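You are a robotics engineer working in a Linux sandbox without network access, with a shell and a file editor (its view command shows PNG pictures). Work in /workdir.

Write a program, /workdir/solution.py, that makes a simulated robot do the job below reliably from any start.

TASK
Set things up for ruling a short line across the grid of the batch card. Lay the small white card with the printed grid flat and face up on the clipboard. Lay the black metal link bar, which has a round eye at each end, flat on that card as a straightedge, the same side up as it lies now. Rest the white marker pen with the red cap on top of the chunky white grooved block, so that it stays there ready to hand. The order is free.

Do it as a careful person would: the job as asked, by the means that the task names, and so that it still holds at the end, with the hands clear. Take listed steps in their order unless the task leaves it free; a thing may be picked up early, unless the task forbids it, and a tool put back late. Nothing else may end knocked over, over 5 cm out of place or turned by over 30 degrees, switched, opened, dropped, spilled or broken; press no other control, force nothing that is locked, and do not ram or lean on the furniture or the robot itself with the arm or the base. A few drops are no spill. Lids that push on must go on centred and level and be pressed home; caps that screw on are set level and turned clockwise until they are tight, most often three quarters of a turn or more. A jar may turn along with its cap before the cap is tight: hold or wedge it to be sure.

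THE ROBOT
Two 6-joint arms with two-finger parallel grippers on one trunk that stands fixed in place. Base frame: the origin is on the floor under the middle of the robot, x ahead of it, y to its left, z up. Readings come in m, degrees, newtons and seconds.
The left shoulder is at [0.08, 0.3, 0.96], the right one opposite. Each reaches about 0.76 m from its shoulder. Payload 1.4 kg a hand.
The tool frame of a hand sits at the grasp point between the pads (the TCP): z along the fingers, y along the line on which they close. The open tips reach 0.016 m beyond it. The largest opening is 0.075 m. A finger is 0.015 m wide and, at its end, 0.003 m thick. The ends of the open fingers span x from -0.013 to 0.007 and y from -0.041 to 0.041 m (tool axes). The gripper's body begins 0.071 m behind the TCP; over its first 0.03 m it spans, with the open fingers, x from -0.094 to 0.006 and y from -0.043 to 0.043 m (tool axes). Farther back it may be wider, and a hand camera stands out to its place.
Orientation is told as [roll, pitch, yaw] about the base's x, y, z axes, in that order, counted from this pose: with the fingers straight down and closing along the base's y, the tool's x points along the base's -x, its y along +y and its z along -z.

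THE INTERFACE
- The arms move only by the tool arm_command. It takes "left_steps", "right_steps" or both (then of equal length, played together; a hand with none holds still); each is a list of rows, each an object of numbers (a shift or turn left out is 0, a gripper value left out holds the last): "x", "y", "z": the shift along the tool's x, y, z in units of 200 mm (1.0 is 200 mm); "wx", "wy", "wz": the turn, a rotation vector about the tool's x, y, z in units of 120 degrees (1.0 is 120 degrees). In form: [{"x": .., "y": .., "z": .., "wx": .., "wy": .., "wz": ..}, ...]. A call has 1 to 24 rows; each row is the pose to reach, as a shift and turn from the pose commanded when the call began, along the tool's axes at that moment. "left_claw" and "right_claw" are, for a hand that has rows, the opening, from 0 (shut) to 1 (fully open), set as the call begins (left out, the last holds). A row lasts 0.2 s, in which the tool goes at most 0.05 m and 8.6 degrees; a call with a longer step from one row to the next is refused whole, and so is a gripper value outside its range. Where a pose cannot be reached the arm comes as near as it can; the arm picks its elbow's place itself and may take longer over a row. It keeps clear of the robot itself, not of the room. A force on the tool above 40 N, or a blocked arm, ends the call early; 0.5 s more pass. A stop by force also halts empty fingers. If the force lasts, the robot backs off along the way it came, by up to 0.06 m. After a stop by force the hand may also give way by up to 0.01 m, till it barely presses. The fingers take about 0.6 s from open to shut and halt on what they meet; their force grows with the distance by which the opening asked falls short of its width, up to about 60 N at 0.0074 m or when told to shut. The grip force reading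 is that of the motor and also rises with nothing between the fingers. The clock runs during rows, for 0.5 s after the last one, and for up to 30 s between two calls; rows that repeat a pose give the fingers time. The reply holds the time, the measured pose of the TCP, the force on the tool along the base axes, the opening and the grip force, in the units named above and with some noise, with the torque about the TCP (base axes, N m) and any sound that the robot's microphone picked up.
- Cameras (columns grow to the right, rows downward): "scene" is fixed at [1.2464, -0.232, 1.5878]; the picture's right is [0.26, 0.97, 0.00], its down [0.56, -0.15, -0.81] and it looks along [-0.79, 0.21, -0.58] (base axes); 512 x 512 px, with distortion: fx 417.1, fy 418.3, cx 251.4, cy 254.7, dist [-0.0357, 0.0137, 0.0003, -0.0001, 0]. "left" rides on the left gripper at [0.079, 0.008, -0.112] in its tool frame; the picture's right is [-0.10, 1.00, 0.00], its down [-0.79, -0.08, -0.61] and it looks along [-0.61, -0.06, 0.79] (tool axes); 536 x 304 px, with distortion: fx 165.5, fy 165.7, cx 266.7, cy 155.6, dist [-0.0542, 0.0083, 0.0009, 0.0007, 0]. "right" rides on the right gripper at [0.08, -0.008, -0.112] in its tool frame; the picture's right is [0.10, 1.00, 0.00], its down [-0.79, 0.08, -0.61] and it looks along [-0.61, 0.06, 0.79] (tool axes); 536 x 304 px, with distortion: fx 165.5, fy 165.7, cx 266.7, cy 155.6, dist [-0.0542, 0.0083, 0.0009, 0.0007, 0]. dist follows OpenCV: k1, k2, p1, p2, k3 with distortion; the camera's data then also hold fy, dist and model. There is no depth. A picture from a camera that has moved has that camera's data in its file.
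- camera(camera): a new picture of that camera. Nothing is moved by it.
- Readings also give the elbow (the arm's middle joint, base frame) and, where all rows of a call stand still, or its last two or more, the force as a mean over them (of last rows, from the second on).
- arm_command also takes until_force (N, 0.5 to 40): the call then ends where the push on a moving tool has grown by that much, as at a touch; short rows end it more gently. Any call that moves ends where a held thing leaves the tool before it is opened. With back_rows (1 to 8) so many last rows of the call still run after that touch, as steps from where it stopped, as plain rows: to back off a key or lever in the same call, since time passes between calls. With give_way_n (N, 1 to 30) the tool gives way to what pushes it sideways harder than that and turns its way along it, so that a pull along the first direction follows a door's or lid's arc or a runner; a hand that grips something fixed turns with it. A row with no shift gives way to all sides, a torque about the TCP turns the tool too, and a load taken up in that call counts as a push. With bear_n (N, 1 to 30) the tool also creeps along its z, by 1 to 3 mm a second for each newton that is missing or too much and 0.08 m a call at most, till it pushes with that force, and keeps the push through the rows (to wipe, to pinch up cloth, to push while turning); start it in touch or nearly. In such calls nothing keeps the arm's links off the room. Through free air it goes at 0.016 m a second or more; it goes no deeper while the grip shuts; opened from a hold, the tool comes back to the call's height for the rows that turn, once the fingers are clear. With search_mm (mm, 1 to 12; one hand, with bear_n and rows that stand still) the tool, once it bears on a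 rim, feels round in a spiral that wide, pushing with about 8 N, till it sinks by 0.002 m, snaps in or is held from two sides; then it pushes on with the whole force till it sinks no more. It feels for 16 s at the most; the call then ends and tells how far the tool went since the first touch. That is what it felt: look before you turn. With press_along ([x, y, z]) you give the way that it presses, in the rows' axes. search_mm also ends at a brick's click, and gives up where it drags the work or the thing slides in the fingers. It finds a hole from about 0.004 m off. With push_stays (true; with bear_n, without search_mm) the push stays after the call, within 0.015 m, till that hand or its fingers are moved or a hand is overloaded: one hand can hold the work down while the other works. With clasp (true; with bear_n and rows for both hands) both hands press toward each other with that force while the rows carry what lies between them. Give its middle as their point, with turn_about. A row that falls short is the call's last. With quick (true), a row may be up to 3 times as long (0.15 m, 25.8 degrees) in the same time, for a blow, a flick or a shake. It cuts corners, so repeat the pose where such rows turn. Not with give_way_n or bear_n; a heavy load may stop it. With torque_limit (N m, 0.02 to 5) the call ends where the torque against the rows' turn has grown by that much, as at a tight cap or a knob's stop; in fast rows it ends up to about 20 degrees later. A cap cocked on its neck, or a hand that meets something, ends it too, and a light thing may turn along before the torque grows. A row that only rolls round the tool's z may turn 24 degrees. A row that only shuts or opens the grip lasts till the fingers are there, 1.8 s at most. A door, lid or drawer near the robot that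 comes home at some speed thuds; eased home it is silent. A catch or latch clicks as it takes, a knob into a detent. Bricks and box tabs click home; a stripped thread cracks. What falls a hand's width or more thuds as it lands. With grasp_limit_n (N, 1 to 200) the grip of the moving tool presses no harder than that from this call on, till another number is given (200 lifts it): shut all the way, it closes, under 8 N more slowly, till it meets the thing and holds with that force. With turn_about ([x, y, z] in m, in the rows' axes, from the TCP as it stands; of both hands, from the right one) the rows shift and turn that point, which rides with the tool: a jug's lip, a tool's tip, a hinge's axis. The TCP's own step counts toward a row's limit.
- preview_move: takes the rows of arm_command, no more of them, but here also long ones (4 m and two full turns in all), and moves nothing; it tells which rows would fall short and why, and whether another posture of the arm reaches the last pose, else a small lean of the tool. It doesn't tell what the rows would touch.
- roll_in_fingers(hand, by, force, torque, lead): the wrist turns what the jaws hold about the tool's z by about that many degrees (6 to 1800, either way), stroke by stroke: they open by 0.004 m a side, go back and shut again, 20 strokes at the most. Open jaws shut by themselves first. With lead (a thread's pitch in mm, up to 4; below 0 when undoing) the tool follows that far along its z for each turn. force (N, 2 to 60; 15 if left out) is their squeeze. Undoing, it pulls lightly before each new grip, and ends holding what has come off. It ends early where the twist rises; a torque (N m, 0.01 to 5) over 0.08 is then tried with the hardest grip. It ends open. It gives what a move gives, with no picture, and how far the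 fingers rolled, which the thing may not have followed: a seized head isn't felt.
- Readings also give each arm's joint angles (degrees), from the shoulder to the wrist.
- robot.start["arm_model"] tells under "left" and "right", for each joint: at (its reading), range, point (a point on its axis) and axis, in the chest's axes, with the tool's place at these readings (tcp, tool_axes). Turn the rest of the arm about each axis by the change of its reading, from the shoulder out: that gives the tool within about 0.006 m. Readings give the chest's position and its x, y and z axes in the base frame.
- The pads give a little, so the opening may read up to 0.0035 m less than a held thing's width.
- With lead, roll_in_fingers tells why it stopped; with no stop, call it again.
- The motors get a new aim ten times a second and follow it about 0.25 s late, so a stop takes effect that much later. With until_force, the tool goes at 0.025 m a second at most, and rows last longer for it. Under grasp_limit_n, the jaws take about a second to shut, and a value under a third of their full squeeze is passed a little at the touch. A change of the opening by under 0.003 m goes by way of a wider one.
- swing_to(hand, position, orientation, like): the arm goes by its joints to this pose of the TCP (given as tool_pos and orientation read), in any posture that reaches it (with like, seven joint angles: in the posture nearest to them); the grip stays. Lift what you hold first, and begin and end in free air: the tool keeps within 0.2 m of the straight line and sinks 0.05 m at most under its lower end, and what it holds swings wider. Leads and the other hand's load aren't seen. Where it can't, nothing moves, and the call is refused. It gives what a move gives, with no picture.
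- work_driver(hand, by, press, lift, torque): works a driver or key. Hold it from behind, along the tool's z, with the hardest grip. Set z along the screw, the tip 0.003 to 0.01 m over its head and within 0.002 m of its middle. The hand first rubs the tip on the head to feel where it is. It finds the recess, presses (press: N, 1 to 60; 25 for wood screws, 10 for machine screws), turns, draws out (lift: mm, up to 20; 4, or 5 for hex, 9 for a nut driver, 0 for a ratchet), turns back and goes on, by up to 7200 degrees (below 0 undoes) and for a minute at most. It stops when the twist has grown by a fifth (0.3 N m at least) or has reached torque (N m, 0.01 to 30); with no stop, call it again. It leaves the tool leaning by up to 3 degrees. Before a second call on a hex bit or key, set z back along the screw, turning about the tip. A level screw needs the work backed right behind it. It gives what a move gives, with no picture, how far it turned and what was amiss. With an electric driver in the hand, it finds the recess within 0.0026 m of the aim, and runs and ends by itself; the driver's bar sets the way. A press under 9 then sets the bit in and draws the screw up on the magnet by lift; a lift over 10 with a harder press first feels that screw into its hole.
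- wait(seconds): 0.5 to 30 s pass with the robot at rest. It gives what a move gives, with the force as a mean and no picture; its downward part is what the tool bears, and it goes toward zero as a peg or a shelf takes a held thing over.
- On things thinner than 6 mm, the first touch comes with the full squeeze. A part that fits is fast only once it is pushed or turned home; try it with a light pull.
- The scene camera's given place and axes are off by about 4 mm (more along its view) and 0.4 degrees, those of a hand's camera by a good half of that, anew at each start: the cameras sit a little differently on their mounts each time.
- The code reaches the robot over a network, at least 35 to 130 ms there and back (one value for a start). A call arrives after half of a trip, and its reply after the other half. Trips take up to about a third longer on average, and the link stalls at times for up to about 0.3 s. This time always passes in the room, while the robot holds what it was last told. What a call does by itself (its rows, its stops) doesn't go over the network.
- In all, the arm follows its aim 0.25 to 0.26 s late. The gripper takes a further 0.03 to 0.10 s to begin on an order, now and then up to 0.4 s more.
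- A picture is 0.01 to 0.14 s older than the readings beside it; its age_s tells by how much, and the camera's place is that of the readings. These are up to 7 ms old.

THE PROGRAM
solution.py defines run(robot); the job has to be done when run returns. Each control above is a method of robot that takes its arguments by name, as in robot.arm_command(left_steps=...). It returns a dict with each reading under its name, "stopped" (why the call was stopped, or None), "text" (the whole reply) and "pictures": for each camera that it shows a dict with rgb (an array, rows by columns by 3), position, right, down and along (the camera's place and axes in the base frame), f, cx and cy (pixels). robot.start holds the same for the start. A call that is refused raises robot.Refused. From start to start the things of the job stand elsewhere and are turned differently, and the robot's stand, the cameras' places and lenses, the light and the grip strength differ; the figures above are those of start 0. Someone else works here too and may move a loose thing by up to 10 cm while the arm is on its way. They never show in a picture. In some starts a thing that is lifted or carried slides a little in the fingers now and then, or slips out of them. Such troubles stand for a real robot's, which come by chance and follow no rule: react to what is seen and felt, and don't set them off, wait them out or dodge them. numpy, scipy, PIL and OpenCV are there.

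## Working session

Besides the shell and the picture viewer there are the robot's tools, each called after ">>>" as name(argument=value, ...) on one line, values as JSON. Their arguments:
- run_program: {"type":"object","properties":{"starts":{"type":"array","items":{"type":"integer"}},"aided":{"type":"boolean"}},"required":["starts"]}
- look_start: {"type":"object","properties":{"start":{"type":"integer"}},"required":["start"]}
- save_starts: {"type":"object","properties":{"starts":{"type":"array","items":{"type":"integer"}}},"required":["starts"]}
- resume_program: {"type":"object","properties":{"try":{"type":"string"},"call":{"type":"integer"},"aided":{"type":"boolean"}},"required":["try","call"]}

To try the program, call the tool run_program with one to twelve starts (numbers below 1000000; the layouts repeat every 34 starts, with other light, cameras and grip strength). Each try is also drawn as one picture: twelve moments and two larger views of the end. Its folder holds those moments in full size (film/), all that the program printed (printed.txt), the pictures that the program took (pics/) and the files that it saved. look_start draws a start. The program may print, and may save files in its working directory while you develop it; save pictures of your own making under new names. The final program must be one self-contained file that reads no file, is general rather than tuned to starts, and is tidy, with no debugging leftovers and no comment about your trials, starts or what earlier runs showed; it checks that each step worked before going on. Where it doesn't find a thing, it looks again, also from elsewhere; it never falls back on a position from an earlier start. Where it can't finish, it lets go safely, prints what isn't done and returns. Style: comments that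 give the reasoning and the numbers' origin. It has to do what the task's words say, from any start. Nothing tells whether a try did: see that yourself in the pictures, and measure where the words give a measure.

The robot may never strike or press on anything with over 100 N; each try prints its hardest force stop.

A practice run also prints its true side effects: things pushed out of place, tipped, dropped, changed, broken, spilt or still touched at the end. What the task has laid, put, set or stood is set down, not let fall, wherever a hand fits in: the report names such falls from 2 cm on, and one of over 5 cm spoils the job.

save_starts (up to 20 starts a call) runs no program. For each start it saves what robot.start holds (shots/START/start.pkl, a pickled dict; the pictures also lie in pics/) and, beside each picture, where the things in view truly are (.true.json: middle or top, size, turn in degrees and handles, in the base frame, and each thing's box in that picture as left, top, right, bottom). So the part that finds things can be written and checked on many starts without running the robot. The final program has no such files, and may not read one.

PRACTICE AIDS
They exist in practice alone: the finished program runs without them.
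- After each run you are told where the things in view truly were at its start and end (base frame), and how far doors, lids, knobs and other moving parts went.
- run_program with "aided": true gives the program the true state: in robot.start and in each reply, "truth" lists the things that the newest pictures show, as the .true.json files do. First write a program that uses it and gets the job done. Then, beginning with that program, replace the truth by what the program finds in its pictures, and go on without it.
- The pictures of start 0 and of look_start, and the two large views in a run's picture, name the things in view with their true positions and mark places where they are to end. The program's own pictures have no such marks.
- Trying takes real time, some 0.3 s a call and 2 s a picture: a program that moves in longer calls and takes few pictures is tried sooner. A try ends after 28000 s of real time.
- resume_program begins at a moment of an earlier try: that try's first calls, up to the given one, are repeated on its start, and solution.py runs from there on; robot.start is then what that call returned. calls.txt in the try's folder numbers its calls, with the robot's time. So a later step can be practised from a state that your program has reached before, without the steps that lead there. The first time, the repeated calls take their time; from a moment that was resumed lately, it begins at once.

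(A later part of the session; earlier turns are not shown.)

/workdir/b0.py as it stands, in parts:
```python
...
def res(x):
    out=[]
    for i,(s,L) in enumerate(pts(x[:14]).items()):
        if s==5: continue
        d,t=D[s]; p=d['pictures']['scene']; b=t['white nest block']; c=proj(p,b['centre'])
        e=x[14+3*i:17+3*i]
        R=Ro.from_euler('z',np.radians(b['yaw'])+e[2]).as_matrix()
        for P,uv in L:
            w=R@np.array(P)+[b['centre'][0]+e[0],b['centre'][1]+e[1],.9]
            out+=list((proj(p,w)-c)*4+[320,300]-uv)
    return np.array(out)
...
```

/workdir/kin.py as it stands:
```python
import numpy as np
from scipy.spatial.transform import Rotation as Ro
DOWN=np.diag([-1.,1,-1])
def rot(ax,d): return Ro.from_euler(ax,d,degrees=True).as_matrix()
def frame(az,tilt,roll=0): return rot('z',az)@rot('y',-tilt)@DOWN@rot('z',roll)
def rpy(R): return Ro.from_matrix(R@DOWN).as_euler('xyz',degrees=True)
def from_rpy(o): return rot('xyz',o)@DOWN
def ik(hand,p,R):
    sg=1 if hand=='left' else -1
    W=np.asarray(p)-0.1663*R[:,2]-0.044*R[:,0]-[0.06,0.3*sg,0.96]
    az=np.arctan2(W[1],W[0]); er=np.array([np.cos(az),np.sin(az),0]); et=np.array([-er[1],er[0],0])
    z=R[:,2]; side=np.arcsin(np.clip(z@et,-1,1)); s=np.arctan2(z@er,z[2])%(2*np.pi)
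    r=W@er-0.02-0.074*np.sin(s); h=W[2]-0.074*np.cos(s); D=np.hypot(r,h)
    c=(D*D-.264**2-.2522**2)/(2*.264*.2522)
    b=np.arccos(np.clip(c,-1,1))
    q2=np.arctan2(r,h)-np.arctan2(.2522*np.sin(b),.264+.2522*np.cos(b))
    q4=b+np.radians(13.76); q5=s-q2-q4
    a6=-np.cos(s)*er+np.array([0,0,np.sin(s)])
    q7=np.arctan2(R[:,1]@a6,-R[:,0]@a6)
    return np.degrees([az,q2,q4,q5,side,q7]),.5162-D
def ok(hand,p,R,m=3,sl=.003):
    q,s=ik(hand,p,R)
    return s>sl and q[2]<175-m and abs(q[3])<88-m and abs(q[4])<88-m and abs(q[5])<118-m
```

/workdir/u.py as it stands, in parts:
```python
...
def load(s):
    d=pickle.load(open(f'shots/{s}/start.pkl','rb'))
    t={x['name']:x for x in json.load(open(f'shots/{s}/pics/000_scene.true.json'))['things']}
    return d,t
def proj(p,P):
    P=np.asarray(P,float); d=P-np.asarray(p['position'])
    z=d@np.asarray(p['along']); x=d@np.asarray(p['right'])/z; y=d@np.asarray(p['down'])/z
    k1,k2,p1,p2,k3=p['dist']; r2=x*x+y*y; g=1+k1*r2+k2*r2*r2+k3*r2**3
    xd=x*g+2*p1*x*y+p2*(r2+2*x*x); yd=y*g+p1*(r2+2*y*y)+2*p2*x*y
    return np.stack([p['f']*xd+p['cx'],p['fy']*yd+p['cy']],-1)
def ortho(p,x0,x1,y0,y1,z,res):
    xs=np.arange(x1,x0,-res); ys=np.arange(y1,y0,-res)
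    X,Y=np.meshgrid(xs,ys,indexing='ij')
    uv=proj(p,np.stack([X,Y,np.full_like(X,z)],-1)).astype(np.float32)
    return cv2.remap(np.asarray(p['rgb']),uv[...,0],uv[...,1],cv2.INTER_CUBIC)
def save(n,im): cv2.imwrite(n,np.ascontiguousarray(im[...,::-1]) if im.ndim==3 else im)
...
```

View /workdir/v/a.png

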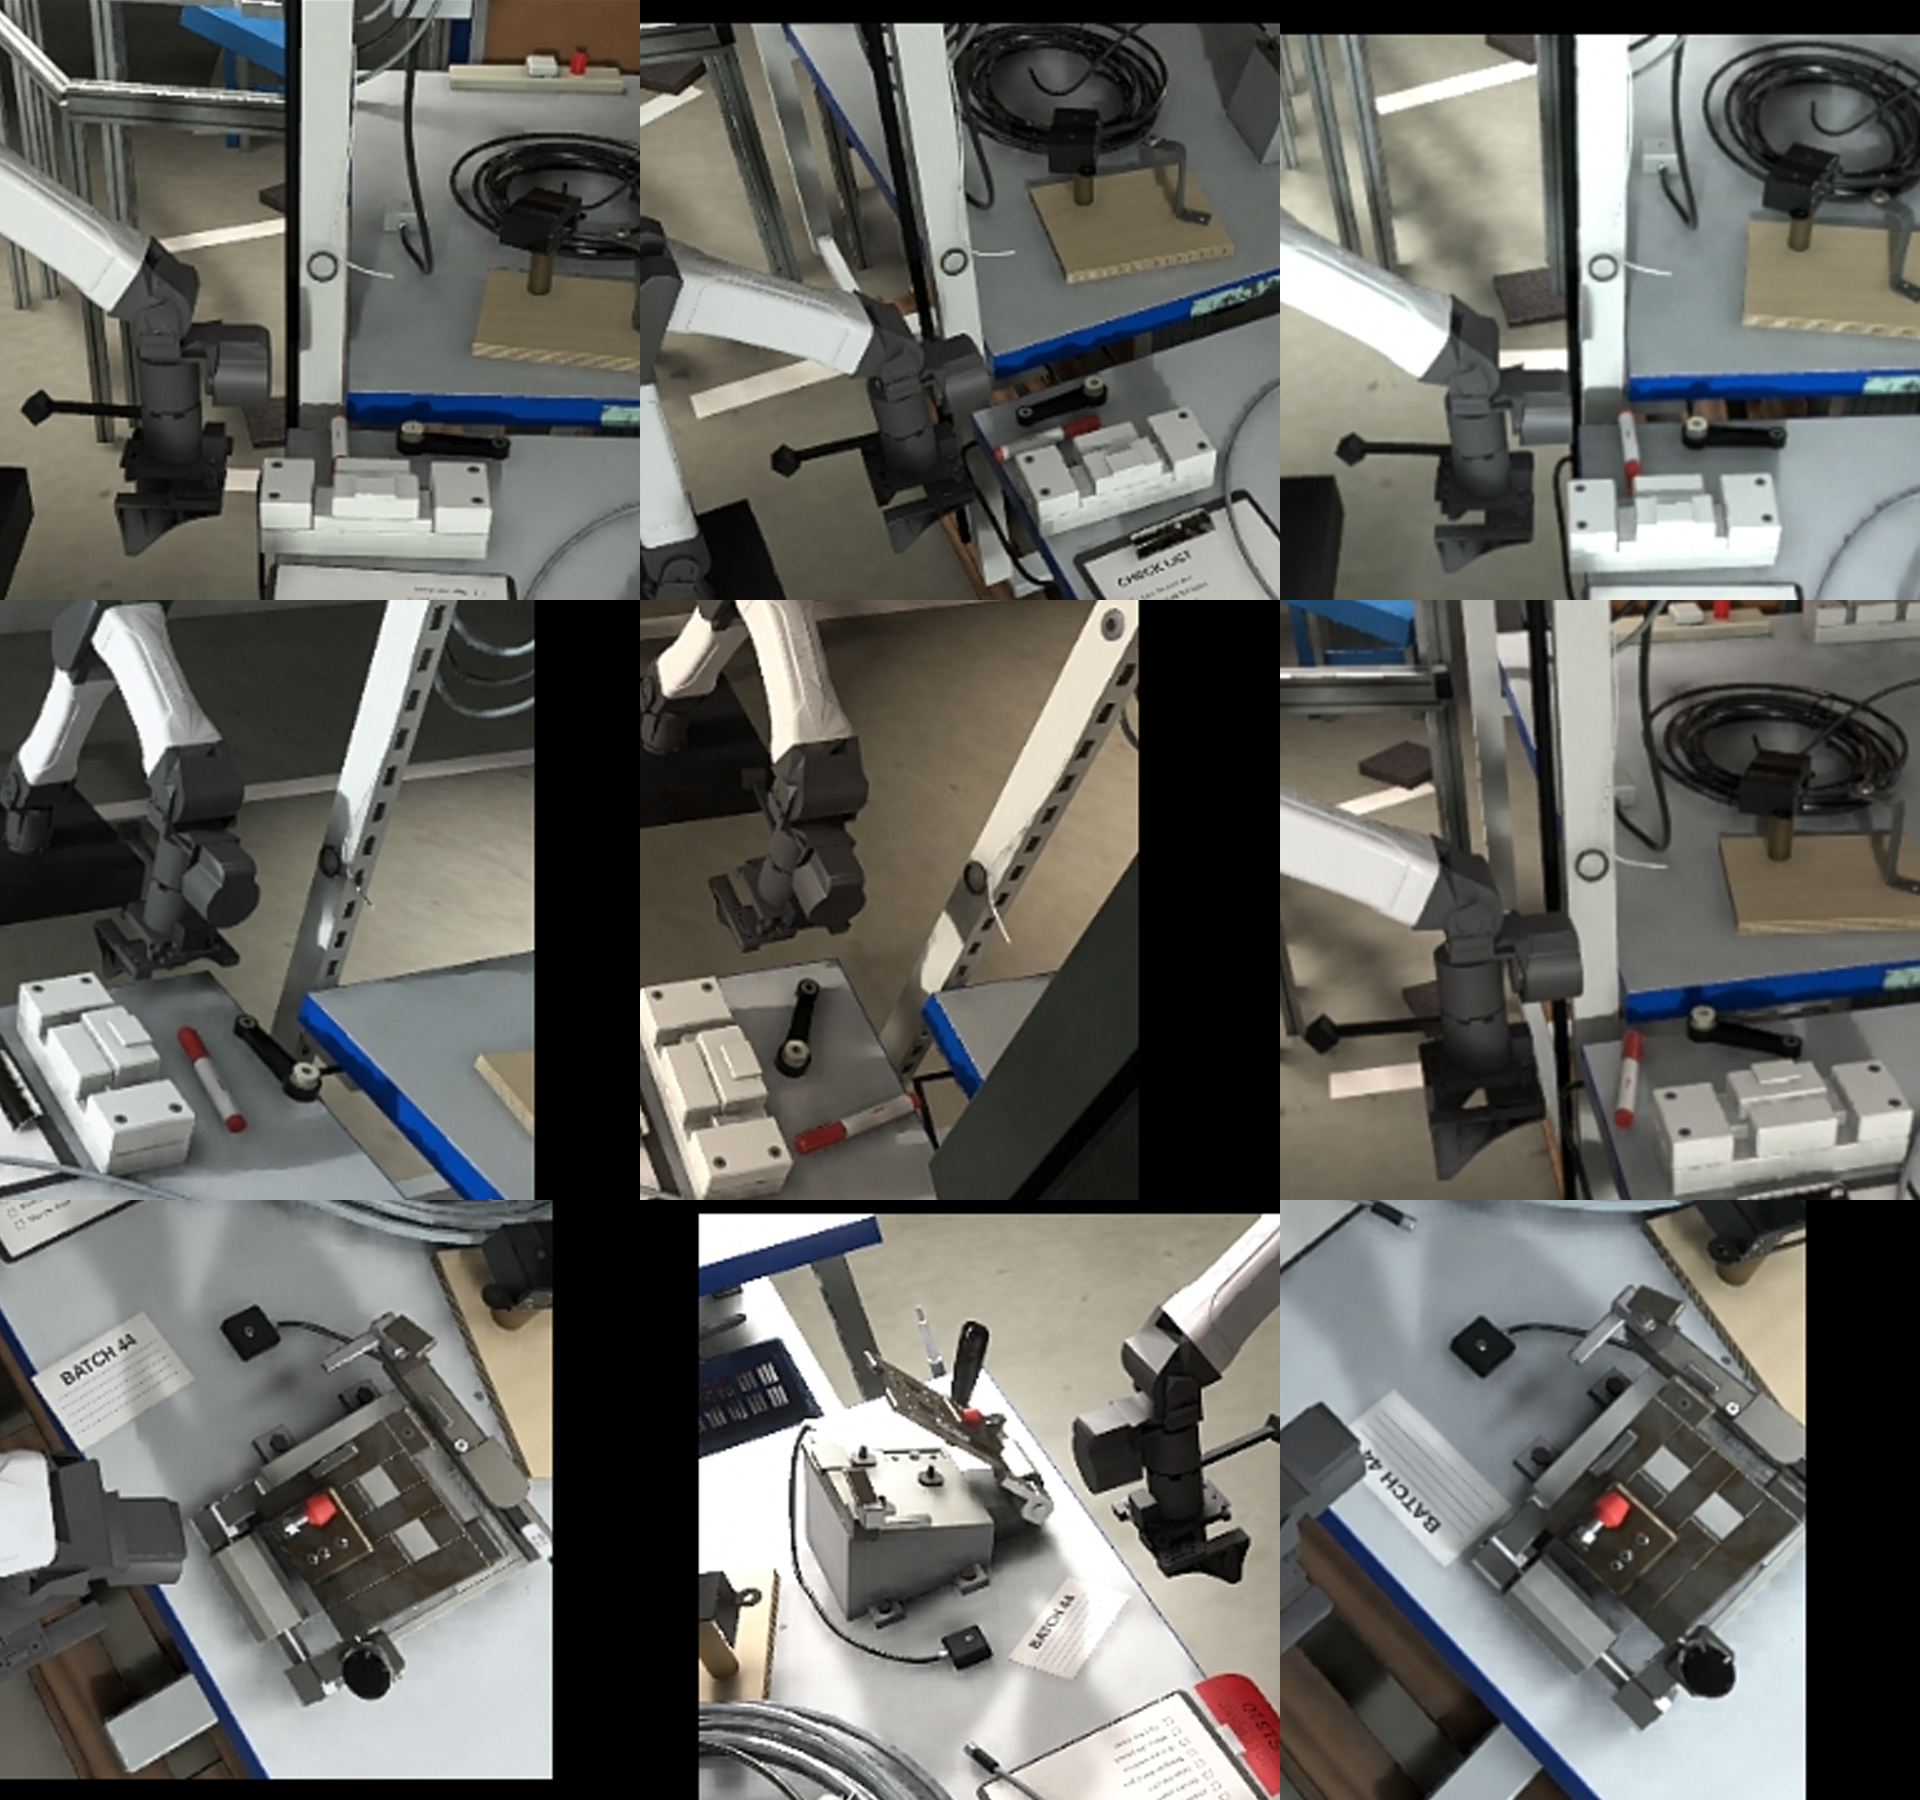

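```bash
cd /workdir; cat > t.py <<'E'
from u import *
np.set_printoptions(precision=3,suppress=True,linewidth=200)
order=(3,4,37,0,19,33,4,1,30)
def ray(i,uv):
    d,t=load(order[i]); p=d['pictures']['scene']; o=np.array(t['red tag']['centre'])-[.493,-.095,.879]
    c=proj(p,np.array([.53,.5,1.0] if i<6 else [.63,-.48,.97])+o)
    px=(np.array(uv)-[640*(i%3),600*(i//3)]-[320,300])/2.5+c
    K=np.array([[p['f'],0,p['cx']],[0,p['fy'],p['cy']],[0,0,1]])
    x,y=cv2.undistortPoints(px.reshape(1,1,2),K,p['dist']).ravel()
    v=x*p['right']+y*p['down']+p['along']; return p['position']-o,v/np.linalg.norm(v)
def tri(*obs):
    A=np.zeros((3,3));b=np.zeros(3);R=[ray(int(uv[0]//640+3*(uv[1]//600)),uv) for uv in obs]
    for o,v in R: M=np.eye(3)-np.outer(v,v);A+=M;b+=M@o
    X=np.linalg.solve(A,b); return X,np.array([np.linalg.norm(np.cross(X-o,v)) for o,v in R])
print('ring',tri((322,267),(954,262),(1603,268),(331,860),(974,877),(1592,864)))
print('bench2 corner',tri((349,393),(993,357),(1629,373),(308,992),(933,993),(1625,992)))
print('wire end',tri((393,276),(1014,254),(1671,273),(373,908),(1009,941),(1666,866)))
print('corner',tri((971,411),(207,971),(836,958),(1582,1044)))
print('red knob',tri((320,1509),(970,1416),(1610,1503)))
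print('sensor box',tri((249,1333),(966,1640),(1482,1345)))
print('bolt',tri((279,1443),(966,1573),(1541,1455)))
print('bolt2',tri((366,1393),(885,1605),(1614,1386)))
print('hinge',tri((200,1520),(1038,1508),(1483,1545)))
print('stop tip',tri((325,1366),(934,1520),(1578,1358)))
ims=[]
for s in range(40):
    d,t=load(s); p=d['pictures']['scene']; o=np.array(t['red tag']['centre'])-[.493,-.095,.879]
    ims.append(ortho(p,.4+o[0],.9+o[0]-1e-6,-.65+o[1],.55+o[1]-1e-6,.9,.001))
ref=ims[2]
def g(i):
    i=cv2.cvtColor(i,cv2.COLOR_RGB2GRAY).astype(np.float32); return cv2.GaussianBlur(i,(0,0),1.5)-cv2.GaussianBlur(i,(0,0),5)
sh=[]
for im in ims:
    m=cv2.matchTemplate(g(im)[290:460,540:780],g(ref)[320:430,570:750],cv2.TM_CCOEFF_NORMED); sh.append(np.array(cv2.minMaxLoc(m)[3])-30)
sh=np.array(sh,float); use=[s for s in range(40) if s%34 not in(3,5,7)]; sh-=sh[use].mean(0); print(sh[use].std(0),abs(sh[use]).max(0))
st=np.array([cv2.warpAffine(ims[s],np.array([[1,0,-sh[s,0]],[0,1,-sh[s,1]]]),(1200,500)) for s in use]).astype(np.float32)
st[st.sum(-1)==0]=np.nan
m=np.nan_to_num(np.nanmean(st,0)).astype(np.uint8); m=cv2.resize(m,None,fx=1.6,fy=1.6)
for y in np.arange(-.6,.55,.1):
    u=int((.55-y)*1600); cv2.line(m,(u,0),(u,800),(0,255,0),1); cv2.putText(m,f'{y:.1f}',(u,15),0,.5,(255,255,0))
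for x in np.arange(.5,.9,.1):
    u=int((.9-x)*1600); cv2.line(m,(0,u),(100,u),(0,255,0),1);cv2.line(m,(1500,u),(1920,u),(0,255,0),1); cv2.putText(m,f'{x:.1f}',(0,u),0,.5,(255,255,0))
save('v/a.png',m)
E
python3 t.py 2>/dev/null
```

```text
ring (array([0.53 , 0.502, 1.042]), array([0.004, 0.008, 0.004, 0.005, 0.005, 0.007]))
bench2 corner (array([0.561, 0.495, 0.895]), array([0.007, 0.008, 0.005, 0.006, 0.007, 0.009]))
wire end (array([0.606, 0.502, 1.032]), array([0.004, 0.006, 0.005, 0.005, 0.005, 0.008]))
corner (array([0.497, 0.408, 0.898]), array([0.01 , 0.003, 0.008, 0.007]))
red knob (array([ 0.59 , -0.489,  1.052]), array([0.001, 0.002, 0.001]))
sensor box (array([ 0.689, -0.333,  0.922]), array([0.003, 0.005, 0.002]))
bolt (array([ 0.653, -0.426,  0.92 ]), array([0.003, 0.005, 0.002]))
bolt2 (array([ 0.745, -0.425,  0.923]), array([0.003, 0.003, 0.004]))
hinge (array([ 0.552, -0.449,  0.945]), array([0.006, 0.007, 0.003]))
stop tip (array([ 0.674, -0.403,  1.021]), array([0.002, 0.002, 0.002]))
[8.271 5.9  ] [15.857 16.6  ]
```

View /workdir/v/a.png

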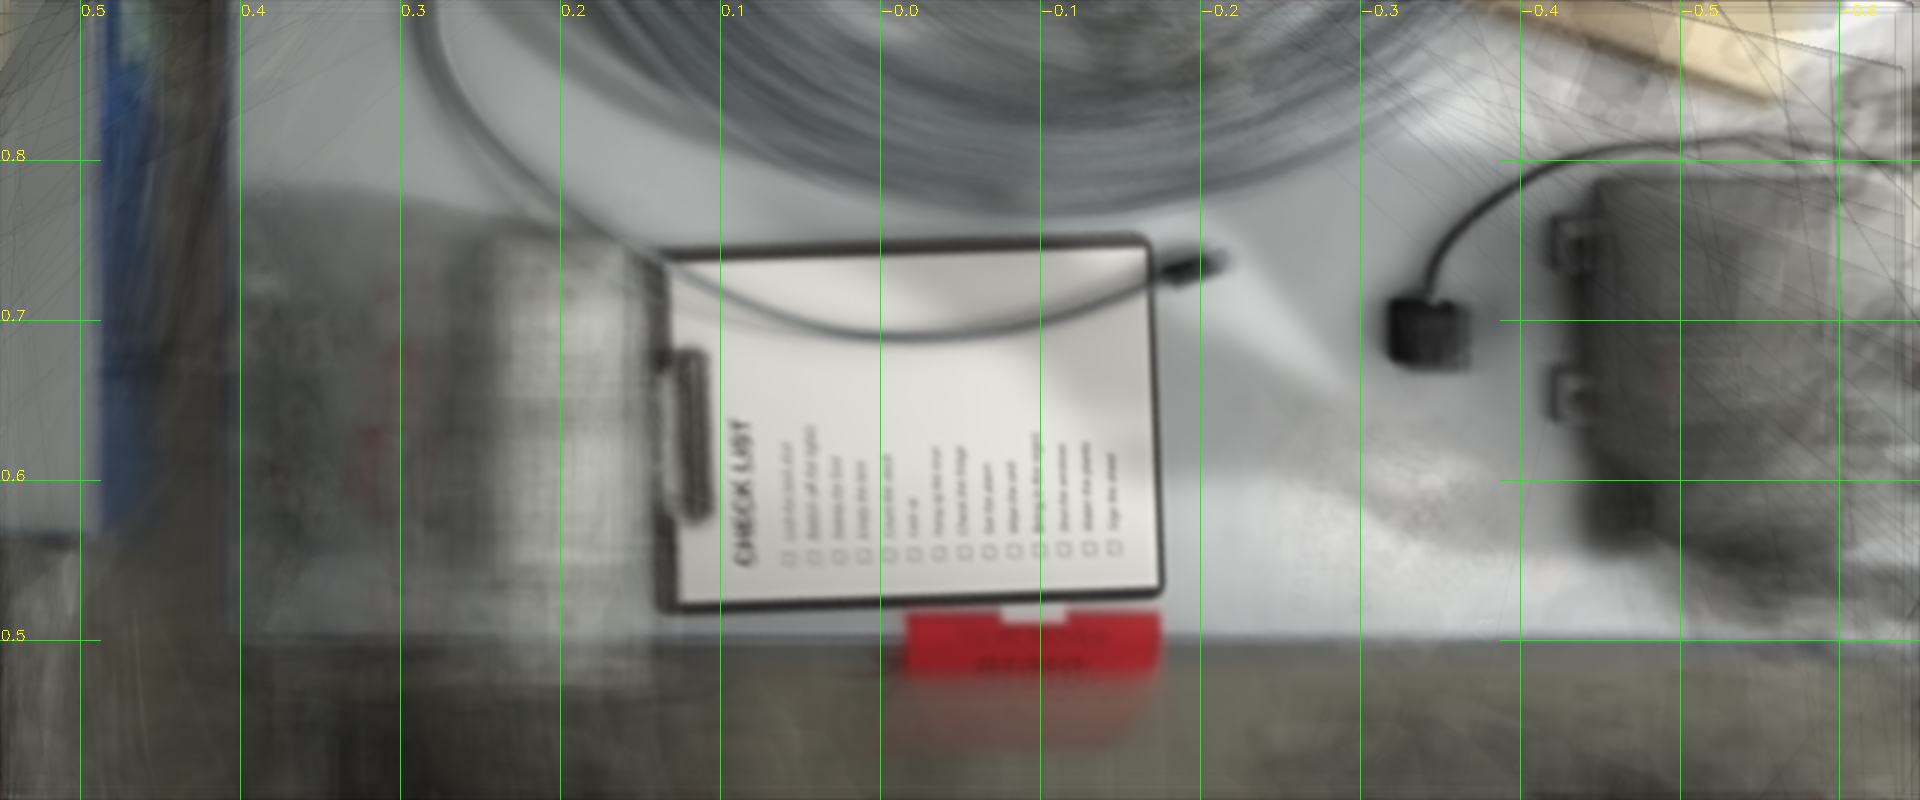

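```bash
cd /workdir; cat > dev.py <<'E'
import numpy as np, pickle
from kin import *
np.set_printoptions(precision=4,suppress=True,linewidth=200)
class Rec:
    def __init__(s,robot): s.r=robot; s.log=[('start',{},robot.start)]; s.last=robot.start; s.Refused=robot.Refused; s.start=robot.start
    def __getattr__(s,n):
        def f(**k):
            r=getattr(s.r,n)(**k); s.log.append((n,k,r))
            if 'left_tool_pos' in r: s.last=r
            return r
        return f
    def save(s): pickle.dump(s.log,open('log.pkl','wb'))
class Arm:
    def __init__(s,robot,hand): s.r=robot; s.h=hand; s.p,s.R=s.pose()
    def pose(s): r=s.r.last; return np.array(r[s.h+'_tool_pos']),from_rpy(r[s.h+'_orientation'])
    def show(s,tag=''):
        r=s.r.last; p,R=s.pose()
        print(tag,r['time_s'],'cmd',s.p,'d',((p-s.p)*1000).round(1),'dR',Ro.from_matrix(R@s.R.T).as_rotvec(degrees=True).round(1),'F',r[s.h+'_ft_force'],'w',r[s.h+'_width'],r[s.h+'_finger_force'],r['stopped'] or '',[l for l in r['text'].split('\n') if not l.startswith(('left_','right_','chest','time','left joints','right joints'))] or '')
    def swing(s,p,R):
        s.r.swing_to(hand=s.h,position=list(map(float,p)),orientation=list(map(float,rpy(R)))); s.p,s.R=np.array(p,float),R; s.show('swing')
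    def move(s,p=None,R=None,claw=None,step=.04,hold=0,**k):
        p=s.p if p is None else np.array(p,float); R=s.R if R is None else R
        d=s.R.T@(p-s.p); w=Ro.from_matrix(s.R.T@R).as_rotvec(degrees=True)
        n=int(min(24-hold,max(1,np.ceil(np.linalg.norm(d)/step),np.ceil(np.linalg.norm(w)/8))))
        rows=[dict(zip(('x','y','z','wx','wy','wz'),map(float,np.r_[d/.2,w/120]*min(i,n)/n))) for i in range(1,n+1+hold)]
        k[s.h+'_steps']=rows
        if claw is not None: k[s.h+'_claw']=float(claw)
        r=s.r.arm_command(**k); s.p,s.R=p,R; s.show('move'); return r
def truth(r): return {t['name']:t for t in r['truth']}
E
cat > solution.py <<'E'
import sys; sys.path.insert(0,'/workdir')
from dev import *
def run(robot):
    r=Rec(robot); T=truth(r.start); o=np.array(T['red tag']['centre'])-[.493,-.095,.879]
    try:
        for h,poses in (('left',[((.5,.28,1.05),0,30,0),((.48,.2,1.03),-10,20,0),((.56,.2,1.08),-10,45,0),((.58,.25,1.05),0,30,90),((.58,.2,1.05),-10,35,-90),((.62,.2,1.02),-10,42,0),((.55,.05,1.02),-25,40,0),((.58,.0,.96),-30,42,0),((.5,.02,.96),-30,25,0),((.52,.04,.98),-25,25,-60),((.5,.28,1.05),0,30,0)]),
                        ('right',[((.48,-.28,1.04),0,25,0),((.52,-.28,.98),0,20,0),((.55,-.28,.95),0,25,0),((.55,-.25,1.0),0,20,-90),((.55,-.25,1.0),0,25,90),((.47,-.28,.99),0,65,90),((.55,-.05,.98),25,60,90),((.55,-.05,1.0),25,40,0),((.55,-.05,.99),25,60,-90),((.48,-.28,1.04),0,25,0)])):
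            a=Arm(r,h); a.swing(a.p+[0,0,.1],DOWN)
            a.move([a.p[0],a.p[1]*.8,1.07],frame(0,25))
            for p,az,t,ro in poses:
                p=np.array(p)+o
                if not ok(h,p,frame(az,t,ro)): print('skip',p); continue
                try: a.swing(p,frame(az,t,ro))
                except r.Refused as e: print(e); continue
                r.wait(seconds=.5); r.camera(camera=h)
    finally: r.save()
E
```

```text
(no output)
```

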